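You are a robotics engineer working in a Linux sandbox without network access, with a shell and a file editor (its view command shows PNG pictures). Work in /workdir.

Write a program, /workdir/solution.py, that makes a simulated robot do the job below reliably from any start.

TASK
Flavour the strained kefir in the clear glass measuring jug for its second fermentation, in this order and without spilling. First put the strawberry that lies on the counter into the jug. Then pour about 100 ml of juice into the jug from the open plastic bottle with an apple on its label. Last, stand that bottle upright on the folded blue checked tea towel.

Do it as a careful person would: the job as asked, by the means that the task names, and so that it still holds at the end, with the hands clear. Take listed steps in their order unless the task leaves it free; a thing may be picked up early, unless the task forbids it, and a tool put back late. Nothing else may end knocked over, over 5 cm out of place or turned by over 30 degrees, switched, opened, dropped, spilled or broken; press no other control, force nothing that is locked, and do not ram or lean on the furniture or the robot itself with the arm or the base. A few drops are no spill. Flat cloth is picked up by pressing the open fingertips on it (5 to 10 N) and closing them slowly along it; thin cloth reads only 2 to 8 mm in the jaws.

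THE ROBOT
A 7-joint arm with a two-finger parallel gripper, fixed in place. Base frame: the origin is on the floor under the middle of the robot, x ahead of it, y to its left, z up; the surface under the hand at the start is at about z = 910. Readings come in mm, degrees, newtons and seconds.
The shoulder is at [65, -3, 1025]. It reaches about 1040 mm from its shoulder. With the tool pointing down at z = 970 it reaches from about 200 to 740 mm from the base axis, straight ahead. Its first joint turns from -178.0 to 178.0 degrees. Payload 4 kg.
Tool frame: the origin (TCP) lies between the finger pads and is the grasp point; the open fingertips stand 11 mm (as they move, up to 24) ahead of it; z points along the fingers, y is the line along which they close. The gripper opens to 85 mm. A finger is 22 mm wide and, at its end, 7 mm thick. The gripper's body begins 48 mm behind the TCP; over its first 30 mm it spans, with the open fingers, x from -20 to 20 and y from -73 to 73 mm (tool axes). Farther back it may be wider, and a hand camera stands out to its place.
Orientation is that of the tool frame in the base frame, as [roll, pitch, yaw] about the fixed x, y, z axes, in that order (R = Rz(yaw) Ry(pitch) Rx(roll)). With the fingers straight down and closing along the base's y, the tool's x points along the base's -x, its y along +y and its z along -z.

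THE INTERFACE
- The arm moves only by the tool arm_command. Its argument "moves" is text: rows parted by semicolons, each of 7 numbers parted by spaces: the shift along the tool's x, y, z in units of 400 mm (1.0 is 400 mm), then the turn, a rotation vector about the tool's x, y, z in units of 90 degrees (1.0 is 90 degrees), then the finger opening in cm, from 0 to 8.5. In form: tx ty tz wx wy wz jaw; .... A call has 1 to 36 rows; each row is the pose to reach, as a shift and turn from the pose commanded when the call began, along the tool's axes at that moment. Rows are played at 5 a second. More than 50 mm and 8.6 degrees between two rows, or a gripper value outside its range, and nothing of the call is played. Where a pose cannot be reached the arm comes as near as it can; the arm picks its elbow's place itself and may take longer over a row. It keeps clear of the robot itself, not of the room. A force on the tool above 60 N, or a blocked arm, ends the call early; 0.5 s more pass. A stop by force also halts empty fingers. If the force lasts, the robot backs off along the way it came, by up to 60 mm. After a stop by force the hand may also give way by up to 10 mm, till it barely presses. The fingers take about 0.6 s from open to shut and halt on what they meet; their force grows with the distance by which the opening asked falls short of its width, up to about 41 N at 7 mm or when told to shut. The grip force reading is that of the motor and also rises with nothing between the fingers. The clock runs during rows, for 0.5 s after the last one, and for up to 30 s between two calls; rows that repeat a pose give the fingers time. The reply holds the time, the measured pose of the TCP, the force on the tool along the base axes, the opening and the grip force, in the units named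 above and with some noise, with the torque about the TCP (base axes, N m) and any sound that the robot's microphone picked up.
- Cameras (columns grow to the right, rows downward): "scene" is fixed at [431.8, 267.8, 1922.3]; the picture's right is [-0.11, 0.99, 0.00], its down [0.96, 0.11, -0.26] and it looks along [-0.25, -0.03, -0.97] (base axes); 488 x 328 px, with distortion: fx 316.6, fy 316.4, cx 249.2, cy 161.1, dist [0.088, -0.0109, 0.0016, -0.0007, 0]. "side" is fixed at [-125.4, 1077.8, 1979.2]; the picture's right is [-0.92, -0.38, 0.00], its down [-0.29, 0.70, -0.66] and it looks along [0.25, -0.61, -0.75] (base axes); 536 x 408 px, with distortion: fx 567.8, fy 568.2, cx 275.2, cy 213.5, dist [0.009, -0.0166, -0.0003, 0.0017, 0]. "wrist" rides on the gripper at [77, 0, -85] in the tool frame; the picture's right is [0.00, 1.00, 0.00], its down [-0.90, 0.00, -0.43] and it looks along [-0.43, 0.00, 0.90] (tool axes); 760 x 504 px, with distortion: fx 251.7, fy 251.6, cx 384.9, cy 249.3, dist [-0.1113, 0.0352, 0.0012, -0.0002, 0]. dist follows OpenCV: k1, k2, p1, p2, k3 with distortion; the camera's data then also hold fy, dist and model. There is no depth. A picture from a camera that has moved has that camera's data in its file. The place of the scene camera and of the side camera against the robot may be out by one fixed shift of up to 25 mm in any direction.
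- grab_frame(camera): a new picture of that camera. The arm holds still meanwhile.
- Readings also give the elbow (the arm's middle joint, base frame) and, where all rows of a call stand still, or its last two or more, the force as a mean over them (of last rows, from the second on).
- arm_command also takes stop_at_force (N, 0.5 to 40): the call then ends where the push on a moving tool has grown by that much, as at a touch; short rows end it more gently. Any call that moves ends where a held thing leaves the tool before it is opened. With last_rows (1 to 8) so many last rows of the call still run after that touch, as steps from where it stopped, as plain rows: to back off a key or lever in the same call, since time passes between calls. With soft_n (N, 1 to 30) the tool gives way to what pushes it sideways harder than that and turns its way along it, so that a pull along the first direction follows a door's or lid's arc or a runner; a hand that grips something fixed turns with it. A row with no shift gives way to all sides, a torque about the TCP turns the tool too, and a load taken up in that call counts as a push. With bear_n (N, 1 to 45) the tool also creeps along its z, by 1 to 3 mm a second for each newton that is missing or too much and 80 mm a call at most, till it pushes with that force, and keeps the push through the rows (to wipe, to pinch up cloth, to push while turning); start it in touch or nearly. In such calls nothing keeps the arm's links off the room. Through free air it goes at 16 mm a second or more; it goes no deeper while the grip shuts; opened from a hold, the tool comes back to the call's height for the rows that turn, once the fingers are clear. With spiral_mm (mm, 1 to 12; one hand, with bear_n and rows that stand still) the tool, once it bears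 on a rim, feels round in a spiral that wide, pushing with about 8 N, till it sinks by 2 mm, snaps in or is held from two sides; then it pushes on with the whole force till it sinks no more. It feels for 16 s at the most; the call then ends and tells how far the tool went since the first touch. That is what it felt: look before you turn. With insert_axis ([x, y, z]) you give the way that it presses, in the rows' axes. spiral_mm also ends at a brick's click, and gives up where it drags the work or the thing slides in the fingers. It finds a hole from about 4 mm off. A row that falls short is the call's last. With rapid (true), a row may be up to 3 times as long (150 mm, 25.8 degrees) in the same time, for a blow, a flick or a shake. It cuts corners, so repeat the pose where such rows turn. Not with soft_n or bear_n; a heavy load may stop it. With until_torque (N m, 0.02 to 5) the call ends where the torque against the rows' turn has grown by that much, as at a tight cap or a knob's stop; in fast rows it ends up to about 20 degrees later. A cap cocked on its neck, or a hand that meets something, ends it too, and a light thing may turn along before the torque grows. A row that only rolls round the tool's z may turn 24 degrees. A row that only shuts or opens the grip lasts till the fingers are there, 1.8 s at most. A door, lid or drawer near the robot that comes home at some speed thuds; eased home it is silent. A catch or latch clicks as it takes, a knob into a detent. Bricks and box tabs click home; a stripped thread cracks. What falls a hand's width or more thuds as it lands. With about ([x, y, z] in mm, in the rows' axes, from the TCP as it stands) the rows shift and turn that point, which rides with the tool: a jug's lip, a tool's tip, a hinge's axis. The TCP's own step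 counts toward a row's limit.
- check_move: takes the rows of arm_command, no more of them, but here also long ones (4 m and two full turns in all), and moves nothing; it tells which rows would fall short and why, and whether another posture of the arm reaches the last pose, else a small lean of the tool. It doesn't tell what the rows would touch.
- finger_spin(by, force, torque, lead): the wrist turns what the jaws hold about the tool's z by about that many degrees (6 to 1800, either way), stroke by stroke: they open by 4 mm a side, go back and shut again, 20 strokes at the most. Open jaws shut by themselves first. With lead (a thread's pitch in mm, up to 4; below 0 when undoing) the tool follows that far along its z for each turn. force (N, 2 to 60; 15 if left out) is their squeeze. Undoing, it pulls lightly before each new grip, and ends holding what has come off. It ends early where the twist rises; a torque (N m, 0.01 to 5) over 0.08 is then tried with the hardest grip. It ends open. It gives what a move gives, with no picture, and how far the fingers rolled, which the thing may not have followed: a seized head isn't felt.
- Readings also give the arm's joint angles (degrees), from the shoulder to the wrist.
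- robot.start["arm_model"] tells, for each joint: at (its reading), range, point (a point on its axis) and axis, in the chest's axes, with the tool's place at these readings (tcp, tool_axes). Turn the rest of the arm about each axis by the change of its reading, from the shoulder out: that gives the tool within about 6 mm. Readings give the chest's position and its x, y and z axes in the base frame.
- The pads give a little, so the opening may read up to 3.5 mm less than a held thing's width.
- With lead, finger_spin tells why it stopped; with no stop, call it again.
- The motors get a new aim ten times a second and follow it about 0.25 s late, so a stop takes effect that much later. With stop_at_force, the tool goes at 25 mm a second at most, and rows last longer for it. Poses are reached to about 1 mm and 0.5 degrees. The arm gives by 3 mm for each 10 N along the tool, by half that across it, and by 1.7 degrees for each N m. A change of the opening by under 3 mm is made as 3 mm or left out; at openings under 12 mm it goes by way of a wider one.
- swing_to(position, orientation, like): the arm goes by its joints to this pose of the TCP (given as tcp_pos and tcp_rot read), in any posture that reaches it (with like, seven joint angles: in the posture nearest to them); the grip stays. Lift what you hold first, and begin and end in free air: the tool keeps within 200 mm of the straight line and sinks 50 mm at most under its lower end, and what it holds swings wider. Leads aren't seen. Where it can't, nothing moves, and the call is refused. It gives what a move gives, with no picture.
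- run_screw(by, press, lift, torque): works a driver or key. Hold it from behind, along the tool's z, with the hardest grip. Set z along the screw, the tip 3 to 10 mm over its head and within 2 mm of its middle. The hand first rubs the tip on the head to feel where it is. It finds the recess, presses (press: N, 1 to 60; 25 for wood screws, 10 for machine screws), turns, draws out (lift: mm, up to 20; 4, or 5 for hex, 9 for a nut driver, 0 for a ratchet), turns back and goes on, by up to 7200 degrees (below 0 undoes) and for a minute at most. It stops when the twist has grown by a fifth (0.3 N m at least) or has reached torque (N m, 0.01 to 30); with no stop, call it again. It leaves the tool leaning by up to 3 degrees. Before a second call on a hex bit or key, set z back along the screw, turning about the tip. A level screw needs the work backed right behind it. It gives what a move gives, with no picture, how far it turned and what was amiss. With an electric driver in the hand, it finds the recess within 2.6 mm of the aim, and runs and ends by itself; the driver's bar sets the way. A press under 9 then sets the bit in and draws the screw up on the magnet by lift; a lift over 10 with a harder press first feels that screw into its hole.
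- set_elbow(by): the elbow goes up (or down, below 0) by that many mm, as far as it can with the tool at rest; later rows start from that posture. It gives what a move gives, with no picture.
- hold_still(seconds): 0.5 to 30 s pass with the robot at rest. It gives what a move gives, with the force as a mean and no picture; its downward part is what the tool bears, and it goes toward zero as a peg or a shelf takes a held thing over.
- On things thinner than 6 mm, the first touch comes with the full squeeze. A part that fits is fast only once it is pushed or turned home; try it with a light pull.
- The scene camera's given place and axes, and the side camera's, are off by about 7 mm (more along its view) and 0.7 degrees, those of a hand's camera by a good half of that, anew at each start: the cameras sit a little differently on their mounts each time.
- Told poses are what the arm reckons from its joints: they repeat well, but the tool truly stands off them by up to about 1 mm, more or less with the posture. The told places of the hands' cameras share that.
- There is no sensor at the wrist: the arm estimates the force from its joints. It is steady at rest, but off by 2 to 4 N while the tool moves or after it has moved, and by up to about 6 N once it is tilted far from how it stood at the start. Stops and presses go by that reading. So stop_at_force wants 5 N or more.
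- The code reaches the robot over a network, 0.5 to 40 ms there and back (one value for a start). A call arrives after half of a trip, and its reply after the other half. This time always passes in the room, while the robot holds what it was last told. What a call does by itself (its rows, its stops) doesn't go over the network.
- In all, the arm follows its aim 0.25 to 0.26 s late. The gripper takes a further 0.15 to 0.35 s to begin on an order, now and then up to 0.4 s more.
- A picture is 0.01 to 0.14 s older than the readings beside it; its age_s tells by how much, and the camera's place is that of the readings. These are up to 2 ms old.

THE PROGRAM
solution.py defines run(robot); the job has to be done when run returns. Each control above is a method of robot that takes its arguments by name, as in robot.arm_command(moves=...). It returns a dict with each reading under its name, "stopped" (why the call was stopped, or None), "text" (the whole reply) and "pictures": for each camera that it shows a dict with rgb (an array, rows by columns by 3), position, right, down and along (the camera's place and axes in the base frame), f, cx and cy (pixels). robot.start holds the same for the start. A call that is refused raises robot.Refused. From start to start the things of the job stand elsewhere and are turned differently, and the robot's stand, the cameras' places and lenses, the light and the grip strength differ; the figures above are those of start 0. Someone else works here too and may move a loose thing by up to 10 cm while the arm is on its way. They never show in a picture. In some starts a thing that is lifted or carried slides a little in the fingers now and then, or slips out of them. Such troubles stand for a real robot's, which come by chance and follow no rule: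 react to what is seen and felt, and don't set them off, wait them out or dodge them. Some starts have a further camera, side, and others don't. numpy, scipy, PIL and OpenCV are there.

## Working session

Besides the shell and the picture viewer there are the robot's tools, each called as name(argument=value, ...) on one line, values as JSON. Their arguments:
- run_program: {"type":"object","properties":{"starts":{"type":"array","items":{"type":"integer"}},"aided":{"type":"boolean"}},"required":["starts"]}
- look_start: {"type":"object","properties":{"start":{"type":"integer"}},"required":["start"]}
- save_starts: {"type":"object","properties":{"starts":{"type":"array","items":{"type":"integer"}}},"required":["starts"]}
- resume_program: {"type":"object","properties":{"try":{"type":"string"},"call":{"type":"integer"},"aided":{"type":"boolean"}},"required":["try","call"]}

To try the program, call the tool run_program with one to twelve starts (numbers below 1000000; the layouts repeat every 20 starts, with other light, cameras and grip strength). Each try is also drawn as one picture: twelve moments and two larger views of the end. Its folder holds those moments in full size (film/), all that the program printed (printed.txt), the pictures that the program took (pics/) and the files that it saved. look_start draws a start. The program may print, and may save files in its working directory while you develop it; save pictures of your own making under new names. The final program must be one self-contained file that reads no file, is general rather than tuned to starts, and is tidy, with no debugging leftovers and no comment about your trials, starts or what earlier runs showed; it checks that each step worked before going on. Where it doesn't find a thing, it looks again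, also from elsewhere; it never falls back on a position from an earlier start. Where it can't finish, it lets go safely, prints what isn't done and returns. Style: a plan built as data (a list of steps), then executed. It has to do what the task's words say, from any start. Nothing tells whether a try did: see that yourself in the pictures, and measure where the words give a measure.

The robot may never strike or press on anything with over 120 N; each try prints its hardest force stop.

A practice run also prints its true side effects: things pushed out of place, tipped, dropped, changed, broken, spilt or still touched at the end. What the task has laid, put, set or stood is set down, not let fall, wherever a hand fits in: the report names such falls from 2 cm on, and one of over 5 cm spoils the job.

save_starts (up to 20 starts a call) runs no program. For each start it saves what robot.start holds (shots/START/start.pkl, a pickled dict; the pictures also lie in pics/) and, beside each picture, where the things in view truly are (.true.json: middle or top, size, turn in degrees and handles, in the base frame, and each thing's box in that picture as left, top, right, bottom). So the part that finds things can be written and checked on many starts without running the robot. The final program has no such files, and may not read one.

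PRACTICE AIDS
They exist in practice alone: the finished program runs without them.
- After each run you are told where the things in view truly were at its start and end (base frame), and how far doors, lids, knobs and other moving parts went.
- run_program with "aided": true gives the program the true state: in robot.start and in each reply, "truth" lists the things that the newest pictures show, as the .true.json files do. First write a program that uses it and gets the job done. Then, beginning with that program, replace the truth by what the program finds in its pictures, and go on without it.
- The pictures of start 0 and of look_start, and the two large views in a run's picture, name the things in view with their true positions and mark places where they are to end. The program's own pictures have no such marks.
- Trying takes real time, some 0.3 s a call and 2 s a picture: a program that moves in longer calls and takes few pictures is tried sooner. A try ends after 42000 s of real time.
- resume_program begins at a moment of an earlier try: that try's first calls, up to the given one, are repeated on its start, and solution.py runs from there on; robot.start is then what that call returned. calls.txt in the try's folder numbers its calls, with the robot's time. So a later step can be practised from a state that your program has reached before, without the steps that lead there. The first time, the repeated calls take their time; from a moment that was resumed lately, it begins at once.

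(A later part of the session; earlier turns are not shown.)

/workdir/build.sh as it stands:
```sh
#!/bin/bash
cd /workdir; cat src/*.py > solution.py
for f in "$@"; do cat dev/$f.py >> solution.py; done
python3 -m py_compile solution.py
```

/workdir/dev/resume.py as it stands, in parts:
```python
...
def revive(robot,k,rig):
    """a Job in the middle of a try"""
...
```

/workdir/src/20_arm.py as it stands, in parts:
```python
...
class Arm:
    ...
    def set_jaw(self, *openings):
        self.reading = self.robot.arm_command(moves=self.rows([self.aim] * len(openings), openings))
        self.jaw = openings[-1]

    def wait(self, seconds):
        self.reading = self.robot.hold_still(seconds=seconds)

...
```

```bash
cd /workdir && for d in runs/018* runs/017*; do grep -vE "^ *$" $d/printed.txt | sed -E 's/ q \[[^]]*\]//; s/_run[a-z_/]*//g' | cut -c1-220 | head -66 | awk '{print}' | sed -E 's/\[[0-9.]+, [0-9.]+, ([0-9.]+)\]/\1/'; done | grep -v ASK | head -90
```

```text
1 arm_c set_jaw/ t 37.6 937.0 F [-0.55, 0.72, 0.44] w 44.0 0.0
   TRUTH strawberry 925.0 -> [600.0, 174.0, 925.0] 14.0 3
2 arm_c set_jaw/ t 38.7 937.2 F [-0.61, 0.72, 0.68] w 31.7 2.8
3 hold_ wait/ t 39.7 937.2 F [-0.61, 0.76, 0.89] w 32.0 2.6
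4 hold_ wait/ t 40.7 937.2 F [-0.57, 0.77, 0.94] w 32.0 2.7
5 hold_ wait/ t 41.7 937.2 F [-0.55, 0.76, 0.95] w 32.0 2.5
6 arm_c set_jaw/ t 42.8 937.2 F [-0.57, 0.77, 0.61] w 44.5 0.0
7 arm_c set_jaw/ t 43.9 937.4 F [-0.68, 0.66, 0.68] w 31.7 3.4
8 hold_ wait/ t 44.9 937.4 F [-0.69, 0.62, 0.94] w 31.7 3.6
9 hold_ wait/ t 45.9 937.4 F [-0.62, 0.64, 1.01] w 31.7 3.6
10 hold_ wait/ t 46.9 937.4 F [-0.63, 0.63, 1.02] w 31.7 3.5
11 arm_c set_jaw/ t 48.0 937.3 F [-0.73, 0.59, 0.66] w 44.0 0.1
12 arm_c set_jaw/ t 49.1 937.5 F [-0.85, 0.51, 0.77] w 31.7 8.2
13 hold_ wait/ t 50.1 936.9 F [-0.73, 0.67, 1.45] w 31.7 0.6
14 hold_ wait/ t 51.1 937.0 F [-0.52, 0.75, 0.44] w 32.0 1.0
15 hold_ wait/ t 52.1 937.0 F [-0.51, 0.74, 0.43] w 32.0 2.1
16 arm_c set_jaw/ t 53.2 937.0 F [-0.52, 0.74, 0.54] w 44.5 0.0
17 arm_c set_jaw/ t 54.4 937.1 F [-0.51, 0.74, 0.69] w 31.2 3.0
18 hold_ wait/ t 55.4 937.1 F [-0.5, 0.71, 0.85] w 31.2 2.6
19 hold_ wait/ t 56.4 937.1 F [-0.49, 0.71, 0.87] w 31.2 2.9
20 hold_ wait/ t 57.4 937.1 F [-0.51, 0.72, 0.85] w 31.2 2.7
21 arm_c set_jaw/ t 58.5 937.1 F [-0.51, 0.73, 0.65] w 43.5 0.0
22 arm_c set_jaw/ t 59.6 937.2 F [-0.54, 0.67, 0.66] w 31.2 2.4
23 hold_ wait/ t 60.6 937.2 F [-0.53, 0.6, 0.81] w 31.2 2.7
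24 hold_ wait/ t 61.6 937.2 F [-0.5, 0.61, 0.82] w 31.2 2.3
25 hold_ wait/ t 62.6 937.2 F [-0.5, 0.65, 0.84] w 31.2 2.8
26 arm_c set_jaw/ t 63.7 937.2 F [-0.54, 0.7, 0.62] w 43.5 0.0
27 arm_c set_jaw/ t 64.8 937.3 F [-0.56, 0.71, 0.62] w 31.7 0.9
28 hold_ wait/ t 65.8 937.3 F [-0.57, 0.73, 0.71] w 31.7 1.3
29 hold_ wait/ t 66.8 937.3 F [-0.57, 0.79, 0.68] w 31.7 1.8
30 hold_ wait/ t 67.8 937.3 F [-0.59, 0.77, 0.66] w 31.7 2.1
31 arm_c set_jaw/ t 68.9 937.3 F [-0.57, 0.71, 0.6] w 44.0 0.1
32 arm_c set_jaw/ t 69.8 937.4 F [-0.57, 0.64, 0.65] w 31.7 2.1
33 hold_ wait/ t 70.8 937.4 F [-0.57, 0.58, 0.76] w 31.7 2.1
34 hold_ wait/ t 71.8 937.4 F [-0.55, 0.6, 0.76] w 31.7 2.0
35 hold_ wait/ t 72.8 937.4 F [-0.53, 0.61, 0.79] w 31.7 1.6
36 arm_c set_jaw/ t 73.9 937.4 F [-0.53, 0.62, 0.64] w 44.0 0.0
37 arm_c set_jaw/ t 74.8 937.5 F [-0.65, 0.58, 0.98] w 30.4 6.9
38 hold_ wait/ t 75.8 937.0 F [-0.68, 0.76, 1.39] w 31.2 2.6
39 hold_ wait/ t 76.8 937.0 F [-0.76, 0.76, 0.3] w 31.2 2.0
40 hold_ wait/ t 77.8 937.0 F [-0.67, 0.77, 0.16] w 31.2 3.0
41 arm_c set_jaw/ t 78.7 937.1 F [-0.64, 0.78, 0.12] w 43.5 0.1
42 arm_c set_jaw/ t 79.8 937.2 F [-0.65, 0.74, 0.2] w 31.7 1.5
43 hold_ wait/ t 80.8 937.2 F [-0.63, 0.72, 0.31] w 31.7 1.3
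44 hold_ wait/ t 81.8 937.2 F [-0.61, 0.73, 0.35] w 31.7 1.4
45 hold_ wait/ t 82.8 937.2 F [-0.59, 0.72, 0.36] w 31.7 1.6
46 arm_c set_jaw/ t 83.7 937.1 F [-0.63, 0.77, 0.16] w 44.5 0.0
47 arm_c set_jaw/ t 85.5 937.4 F [-0.64, 0.77, 0.19] w 29.1 19.8
48 hold_ wait/ t 86.5 937.4 F [-0.65, 0.73, 0.31] w 29.6 3.3
49 hold_ wait/ t 87.5 937.4 F [-0.62, 0.74, 0.4] w 29.6 3.1
50 hold_ wait/ t 88.5 937.4 F [-0.58, 0.74, 0.42] w 29.6 3.1
51 arm_c set_jaw/ t 89.6 937.4 F [-0.61, 0.75, 0.2] w 44.0 0.1
52 arm_c set_jaw/ t 90.7 937.7 F [-0.8, 0.7, 0.63] w 28.5 19.6
53 hold_ wait/ t 91.7 937.2 F [-0.74, -0.31, 0.45] w 29.1 0.0
54 hold_ wait/ t 92.7 937.4 F [-0.48, -0.15, -0.66] w 29.1 0.0
55 hold_ wait/ t 93.7 937.4 F [-0.5, -0.15, -0.67] w 29.1 0.0
1 arm_c set_jaw/ t 76.2 937.0 F [0.9, 1.25, 0.4] w 44.4 0.0
2 arm_c set_jaw/ t 77.3 937.2 F [1.01, 1.26, 0.58] w 30.3 4.7
3 hold_ wait/ t 78.3 937.2 F [1.14, 1.28, 0.81] w 30.3 4.1
4 hold_ wait/ t 79.3 937.2 F [1.17, 1.27, 0.89] w 30.3 4.4
5 hold_ wait/ t 80.3 937.2 F [1.18, 1.28, 0.92] w 30.3 4.4
6 arm_c set_jaw/ t 81.4 937.1 F [1.0, 1.28, 0.57] w 44.7 0.0
7 arm_c set_jaw/ t 82.7 937.3 F [0.88, 1.29, 0.56] w 30.0 5.4
8 hold_ wait/ t 83.7 937.3 F [0.83, 1.34, 0.74] w 30.3 5.8
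9 hold_ wait/ t 84.7 937.3 F [0.86, 1.35, 0.8] w 30.3 5.4
10 hold_ wait/ t 85.7 937.3 F [0.9, 1.34, 0.82] w 30.3 5.6
11 arm_c set_jaw/ t 86.8 937.2 F [0.92, 1.28, 0.58] w 44.4 0.2
12 arm_c set_jaw/ t 88.7 936.5 F [0.66, 1.26, 0.78] w 31.2 3.4 stopped in row 1: the held thing left the tool; the commanded pose is now the measured one
13 hold_ wait/ t 89.7 936.8 F [-0.05, 0.87, 0.49] w 39.3 0.5
14 hold_ wait/ t 90.7 936.8 F [-0.06, 0.81, 0.23] w 29.1 0.0
15 hold_ wait/ t 91.8 936.8 F [-0.06, 0.82, 0.23] w 29.1 0.0
16 arm_c set_jaw/ t 92.8 936.8 F [-0.03, 0.82, 0.23] w 44.1 0.0
17 arm_c set_jaw/ t 94.0 936.9 F [0.01, 0.81, 0.31] w 28.5 1.1
18 hold_ wait/ t 95.0 936.9 F [0.09, 0.8, 0.42] w 28.5 0.7
19 hold_ wait/ t 96.0 936.9 F [0.11, 0.78, 0.46] w 28.5 1.0
20 hold_ wait/ t 97.0 936.9 F [0.12, 0.79, 0.48] w 28.5 0.7
21 arm_c set_jaw/ t 98.1 936.8 F [0.01, 0.83, 0.31] w 44.4 0.1
22 arm_c set_jaw/ t 99.2 936.8 F [0.02, 0.81, 0.27] w 28.8 0.2
23 hold_ wait/ t 100.2 936.8 F [0.07, 0.79, 0.3] w 28.8 0.6
24 hold_ wait/ t 101.2 936.8 F [0.03, 0.79, 0.31] w 28.8 0.4
25 hold_ wait/ t 102.2 936.8 F [0.03, 0.8, 0.31] w 28.8 0.5
26 arm_c set_jaw/ t 103.1 936.8 F [-0.01, 0.83, 0.29] w 44.4 0.0
27 arm_c set_jaw/ t 104.4 936.8 F [-0.02, 0.83, 0.27] w 29.7 0.0
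28 hold_ wait/ t 105.4 936.8 F [-0.02, 0.82, 0.27] w 29.7 0.0
29 hold_ wait/ t 106.4 936.8 F [-0.03, 0.81, 0.27] w 29.7 0.0
30 hold_ wait/ t 107.4 936.8 F [-0.03, 0.8, 0.26] w 29.7 0.1
31 arm_c set_jaw/ t 108.5 936.8 F [-0.04, 0.79, 0.26] w 44.4 0.1
32 arm_c set_jaw/ t 109.7 936.8 F [0.0, 0.79, 0.27] w 28.8 0.1
33 hold_ wait/ t 110.7 936.8 F [0.03, 0.79, 0.28] w 28.8 0.6
34 hold_ wait/ t 111.7 936.8 F [0.03, 0.79, 0.28] w 28.8 0.4
```

```bash
cd /workdir && cat > dev/e2.py <<'E'
def _run(robot):
    job=revive(robot,9,([0,0,0],[0,0,0],[.161,.362])); arm=job.arm
    ask=31.0 if arm.aim[0,3]<650 else 29.7
    arm.set_jaw(ask+4.5)
    for i in range(45):
        t=arm.reading['clock']; arm.set_jaw(ask+4.5,ask); out=[(arm.reading['gripper_width'],arm.reading['grip_force'])]; dt=arm.reading['clock']-t
        arm.wait(0.5); out.append((arm.reading['gripper_width'],arm.reading['grip_force']))
        print('ASK',i,ask,'%.1f'%dt,out,'EVENT' if max(f for w,f in out)>5 else '')
        if out[-1][1]<1.0: ask-=0.7
E
./build.sh spy resume e2
```

```text
(no output)
```

resume_program(try="014_start1", call=22, aided=true)

```text
start 1: the program ran to its end; ended at 154 s after 91 calls; force stops 0; side effects: strawberry broken; strawberry is still touched; picture: runs/019_start1/film.png
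truly, at the start (base frame, mm): strawberry middle [600.0, 177.0, 925.0], turned 17.0 degrees; glass measuring jug middle [412.0, 259.0, 958.0], turned 77.0 degrees; apple juice bottle middle [604.0, -57.0, 1026.0], turned 8.0 degrees; folded tea towel middle [202.0, 540.0, 918.0], turned 85.0 degrees
truly, at the end (base frame, mm): strawberry middle [599.0, 174.0, 925.0], turned 12.0 degrees; glass measuring jug middle [412.0, 259.0, 958.0], turned 77.0 degrees; apple juice bottle middle [604.0, -57.0, 1026.0], turned 8.0 degrees; folded tea towel middle [202.0, 540.0, 918.0], turned 85.0 degrees; muslin jar cover middle [757.0, 276.0, 910.0], its own corners [[646.0, 252.0, 910.0], [780.0, 165.0, 910.0], [867.0, 299.0, 910.0], [733.0, 386.0, 910.0]], 100% lying open; lid middle [813.0, 35.0, 917.0], turned -45.0 degrees; cotton string middle [684.0, 437.0, 911.0]; white plastic funnel middle [919.0, 170.0, 962.0], turned -45.0 degrees; black bottle cap middle [909.0, 343.0, 918.0], turned -45.0 degrees; spoon middle [976.0, -14.0, 919.0], turned 127.0 degrees
```

```bash
cd /workdir; for d in runs/019*; do echo $d; grep -E "ASK|stopped" $d/printed.txt | cut -c1-150; done
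```

```text
runs/019_start1
ASK 0 31.0 1.3 [(32.3, 1.8), (32.3, 1.6)] 
ASK 1 31.0 1.5 [(32.0, 1.8), (32.0, 1.6)] 
ASK 2 31.0 1.4 [(32.0, 2.5), (32.0, 1.8)] 
ASK 3 31.0 1.7 [(32.0, 2.1), (32.0, 2.0)] 
ASK 4 31.0 1.5 [(32.0, 2.0), (32.0, 2.1)] 
12 arm_c set_jaw/_run/_run_code t 52.6 [601.1, 176.4, 936.3] F [-0.77, 0.7, 0.84] w 40.8 0.1 q [19, 40, 2, 69, -1, 71, -17] stopped in row 2: the held
ASK 5 31.0 2.4 [(40.8, 0.1), (31.7, 0.1)] 
ASK 6 30.3 1.4 [(30.4, 0.0), (30.4, 0.3)] 
ASK 7 29.6 1.4 [(30.1, 0.4), (30.1, 0.7)] 
ASK 8 28.900000000000002 1.4 [(29.6, 1.0), (29.6, 1.2)] 
ASK 9 28.900000000000002 1.5 [(27.5, 19.2), (31.7, 0.0)] EVENT
ASK 10 28.200000000000003 0.9 [(28.5, 0.1), (28.5, 0.0)] 
ASK 11 27.500000000000004 1.4 [(27.5, 0.0), (27.5, 0.6)] 
ASK 12 26.800000000000004 1.4 [(27.2, 1.1), (27.2, 0.5)] 
ASK 13 26.100000000000005 1.3 [(27.2, 1.0), (27.2, 1.4)] 
ASK 14 26.100000000000005 1.5 [(25.9, 18.7), (25.9, 0.1)] EVENT
ASK 15 25.400000000000006 1.4 [(25.6, 0.7), (25.6, 0.7)] 
ASK 16 24.700000000000006 1.5 [(25.3, 1.4), (25.3, 0.9)] 
ASK 17 24.000000000000007 1.5 [(24.8, 1.9), (24.8, 1.8)] 
ASK 18 24.000000000000007 1.4 [(24.8, 2.3), (24.8, 2.0)] 
ASK 19 24.000000000000007 1.1 [(24.8, 1.6), (24.8, 2.3)] 
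42 arm_c set_jaw/_run/_run_code t 89.3 [601.2, 176.1, 936.3] F [-0.57, -0.18, -0.08] w 24.0 0.0 q [19, 40, 2, 69, -1, 71, -17] stopped in row 2: the h
ASK 20 24.000000000000007 2.6 [(24.0, 0.0), (24.0, 0.0)] 
ASK 21 23.300000000000008 1.4 [(23.7, 1.1), (23.7, 0.4)] 
ASK 22 22.60000000000001 1.4 [(23.2, 1.6), (23.2, 1.4)] 
ASK 23 22.60000000000001 1.5 [(23.2, 1.9), (23.2, 1.9)] 
50 arm_c set_jaw/_run/_run_code t 100.2 [601.3, 176.0, 936.7] F [-0.43, -0.41, -0.91] w 26.9 0.1 q [19, 40, 2, 69, -1, 71, -17] stopped in row 2: the 
ASK 24 22.60000000000001 2.5 [(26.9, 0.1), (22.7, 0.7)] 
ASK 25 21.90000000000001 1.3 [(22.4, 0.9), (22.4, 1.0)] 
ASK 26 21.90000000000001 1.5 [(22.7, 0.3), (22.7, 0.8)] 
ASK 27 21.20000000000001 1.6 [(21.1, 21.8), (22.1, 1.8)] EVENT
ASK 28 21.20000000000001 1.5 [(22.1, 2.4), (22.1, 2.1)] 
ASK 29 21.20000000000001 1.3 [(21.1, 12.3), (30.7, 0.1)] EVENT
ASK 30 20.50000000000001 1.5 [(19.5, 20.7), (20.8, 0.6)] EVENT
ASK 31 19.80000000000001 1.5 [(20.3, 2.1), (20.3, 1.6)] 
66 arm_c set_jaw/_run/_run_code t 120.8 [601.2, 176.0, 937.2] F [-0.47, -0.46, -1.0] w 20.3 0.0 q [19, 40, 2, 69, -1, 71, -17] stopped in row 2: the h
ASK 32 19.80000000000001 2.4 [(20.3, 0.0), (20.3, 0.6)] 
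ASK 33 19.100000000000012 1.6 [(20.0, 1.6), (20.0, 1.4)] 
ASK 34 19.100000000000012 1.5 [(20.0, 2.3), (20.0, 1.6)] 
ASK 35 19.100000000000012 1.1 [(19.2, 7.9), (19.5, 0.5)] EVENT
ASK 36 18.400000000000013 1.9 [(18.9, 4.8), (18.9, 5.4)] EVENT
ASK 37 18.400000000000013 1.5 [(19.2, 2.3), (19.2, 1.9)] 
ASK 38 18.400000000000013 1.7 [(19.2, 2.2), (19.2, 3.0)] 
80 arm_c set_jaw/_run/_run_code t 139.8 [601.3, 175.9, 937.3] F [-0.5, -0.49, -1.1] w 26.4 1.1 q [19, 40, 2, 68, -1, 71, -17] stopped in row 2: the he
ASK 39 18.400000000000013 2.7 [(26.4, 1.1), (19.2, 2.1)] 
ASK 40 18.400000000000013 1.4 [(19.2, 1.9), (19.2, 2.3)] 
84 arm_c set_jaw/_run/_run_code t 145.9 [601.4, 175.9, 937.4] F [-0.44, -0.49, -1.1] w 26.9 0.0 q [19, 40, 2, 68, -1, 71, -17] stopped in row 2: the h
ASK 41 18.400000000000013 2.7 [(26.9, 0.0), (17.9, 18.2)] EVENT
ASK 42 18.400000000000013 0.9 [(19.2, 1.7), (19.2, 2.1)] 
ASK 43 18.400000000000013 1.3 [(18.4, 19.9), (19.5, 1.7)] EVENT
ASK 44 18.400000000000013 1.5 [(19.2, 1.7), (19.2, 0.9)] 
```

```bash
cd /workdir && cat > dev/e2.py <<'E'
def _run(robot):
    job=revive(robot,9,([0,0,0],[0,0,0],[.161,.362])); arm=job.arm
    ask=29.0 if arm.aim[0,3]<650 else 28
    for i in range(30):
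        arm.set_jaw(42)
        t=arm.reading['clock']; arm.set_jaw(ask); out=[(arm.reading['gripper_width'],arm.reading['grip_force'])]; dt=arm.reading['clock']-t
        arm.wait(0.5); out.append((arm.reading['gripper_width'],arm.reading['grip_force']))
        print('ASK',i,ask,'%.1f'%dt,out,'EVENT' if max(f for w,f in out)>7 else '')
        if out[-1][1]<4.0: ask-=(4.6-out[-1][1])/1.5
E
./build.sh spy resume e2
```

```text
(no output)
```

resume_program(try="014_start1", call=22, aided=true)

```text
start 1: the program ran to its end; ended at 132 s after 90 calls; force stops 0; side effects: strawberry is still touched; picture: runs/020_start1/film.png
truly, at the start (base frame, mm): strawberry middle [600.0, 177.0, 925.0], turned 17.0 degrees; glass measuring jug middle [412.0, 259.0, 958.0], turned 77.0 degrees; apple juice bottle middle [604.0, -57.0, 1026.0], turned 8.0 degrees; folded tea towel middle [202.0, 540.0, 918.0], turned 85.0 degrees
truly, at the end (base frame, mm): strawberry middle [598.0, 174.0, 925.0], turned 15.0 degrees; glass measuring jug middle [412.0, 259.0, 958.0], turned 77.0 degrees; apple juice bottle middle [604.0, -57.0, 1026.0], turned 8.0 degrees; folded tea towel middle [202.0, 540.0, 918.0], turned 85.0 degrees; muslin jar cover middle [757.0, 276.0, 910.0], its own corners [[646.0, 252.0, 910.0], [780.0, 165.0, 910.0], [867.0, 299.0, 910.0], [733.0, 386.0, 910.0]], 100% lying open; lid middle [813.0, 35.0, 917.0], turned -45.0 degrees; cotton string middle [684.0, 437.0, 911.0]; white plastic funnel middle [919.0, 170.0, 962.0], turned -45.0 degrees; black bottle cap middle [909.0, 343.0, 918.0], turned -45.0 degrees; spoon middle [976.0, -14.0, 919.0], turned 127.0 degrees
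```

```bash
cd /workdir; for d in runs/020*; do echo $d; grep -E "ASK|stopped" $d/printed.txt | cut -c1-150; done
```

```text
runs/020_start1
ASK 0 29.0 0.9 [(31.2, 3.9), (31.2, 3.6)] 
ASK 1 28.333333333333332 1.1 [(31.2, 5.3), (31.2, 5.6)] 
ASK 2 28.333333333333332 1.5 [(31.2, 4.6), (31.2, 4.6)] 
ASK 3 28.333333333333332 1.1 [(31.2, 4.7), (31.2, 5.4)] 
ASK 4 28.333333333333332 1.2 [(30.7, 5.4), (30.7, 6.4)] 
ASK 5 28.333333333333332 1.1 [(31.2, 5.6), (31.2, 5.6)] 
ASK 6 28.333333333333332 1.1 [(31.2, 5.0), (31.2, 4.3)] 
ASK 7 28.333333333333332 1.1 [(31.2, 4.8), (31.2, 4.8)] 
ASK 8 28.333333333333332 1.1 [(30.7, 6.1), (30.7, 6.4)] 
ASK 9 28.333333333333332 1.1 [(30.7, 5.0), (30.7, 5.2)] 
ASK 10 28.333333333333332 1.1 [(31.2, 5.2), (31.2, 4.3)] 
ASK 11 28.333333333333332 1.1 [(31.2, 4.5), (31.2, 4.9)] 
ASK 12 28.333333333333332 1.2 [(31.2, 5.3), (31.2, 5.0)] 
ASK 13 28.333333333333332 1.1 [(31.2, 5.2), (31.2, 4.8)] 
ASK 14 28.333333333333332 0.9 [(31.2, 4.4), (31.2, 5.1)] 
ASK 15 28.333333333333332 1.3 [(31.2, 4.8), (31.2, 5.3)] 
ASK 16 28.333333333333332 1.1 [(31.2, 4.9), (31.2, 5.0)] 
ASK 17 28.333333333333332 1.3 [(31.2, 5.1), (31.2, 4.5)] 
ASK 18 28.333333333333332 1.1 [(31.2, 5.3), (31.2, 5.0)] 
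ASK 19 28.333333333333332 1.1 [(31.2, 4.7), (31.2, 5.2)] 
ASK 20 28.333333333333332 1.1 [(31.2, 6.0), (31.2, 5.2)] 
ASK 21 28.333333333333332 1.1 [(31.2, 4.5), (31.2, 5.2)] 
ASK 22 28.333333333333332 1.1 [(31.2, 4.5), (31.2, 5.4)] 
ASK 23 28.333333333333332 1.1 [(31.2, 4.7), (31.2, 5.0)] 
ASK 24 28.333333333333332 1.1 [(31.2, 5.5), (31.2, 5.0)] 
ASK 25 28.333333333333332 1.1 [(31.2, 4.9), (31.2, 4.7)] 
ASK 26 28.333333333333332 1.1 [(30.7, 5.0), (31.2, 4.0)] 
ASK 27 28.333333333333332 1.1 [(31.2, 5.1), (31.2, 5.0)] 
ASK 28 28.333333333333332 1.1 [(31.2, 4.7), (31.2, 4.6)] 
ASK 29 28.333333333333332 1.1 [(31.2, 5.4), (31.2, 5.0)] 
```

```bash
cd /workdir; wc -l src/*; cat build.sh
```

```text
  178 src/10_head.py
  182 src/20_arm.py
  158 src/30_view.py
   52 src/35_calib.py
  170 src/40_find.py
   56 src/45_hold.py
   67 src/50_gauge.py
  197 src/55_scene.py
  313 src/60_job.py
   38 src/70_plan.py
 1411 total
#!/bin/bash
cd /workdir; cat src/*.py > solution.py
for f in "$@"; do cat dev/$f.py >> solution.py; done
python3 -m py_compile solution.py
```

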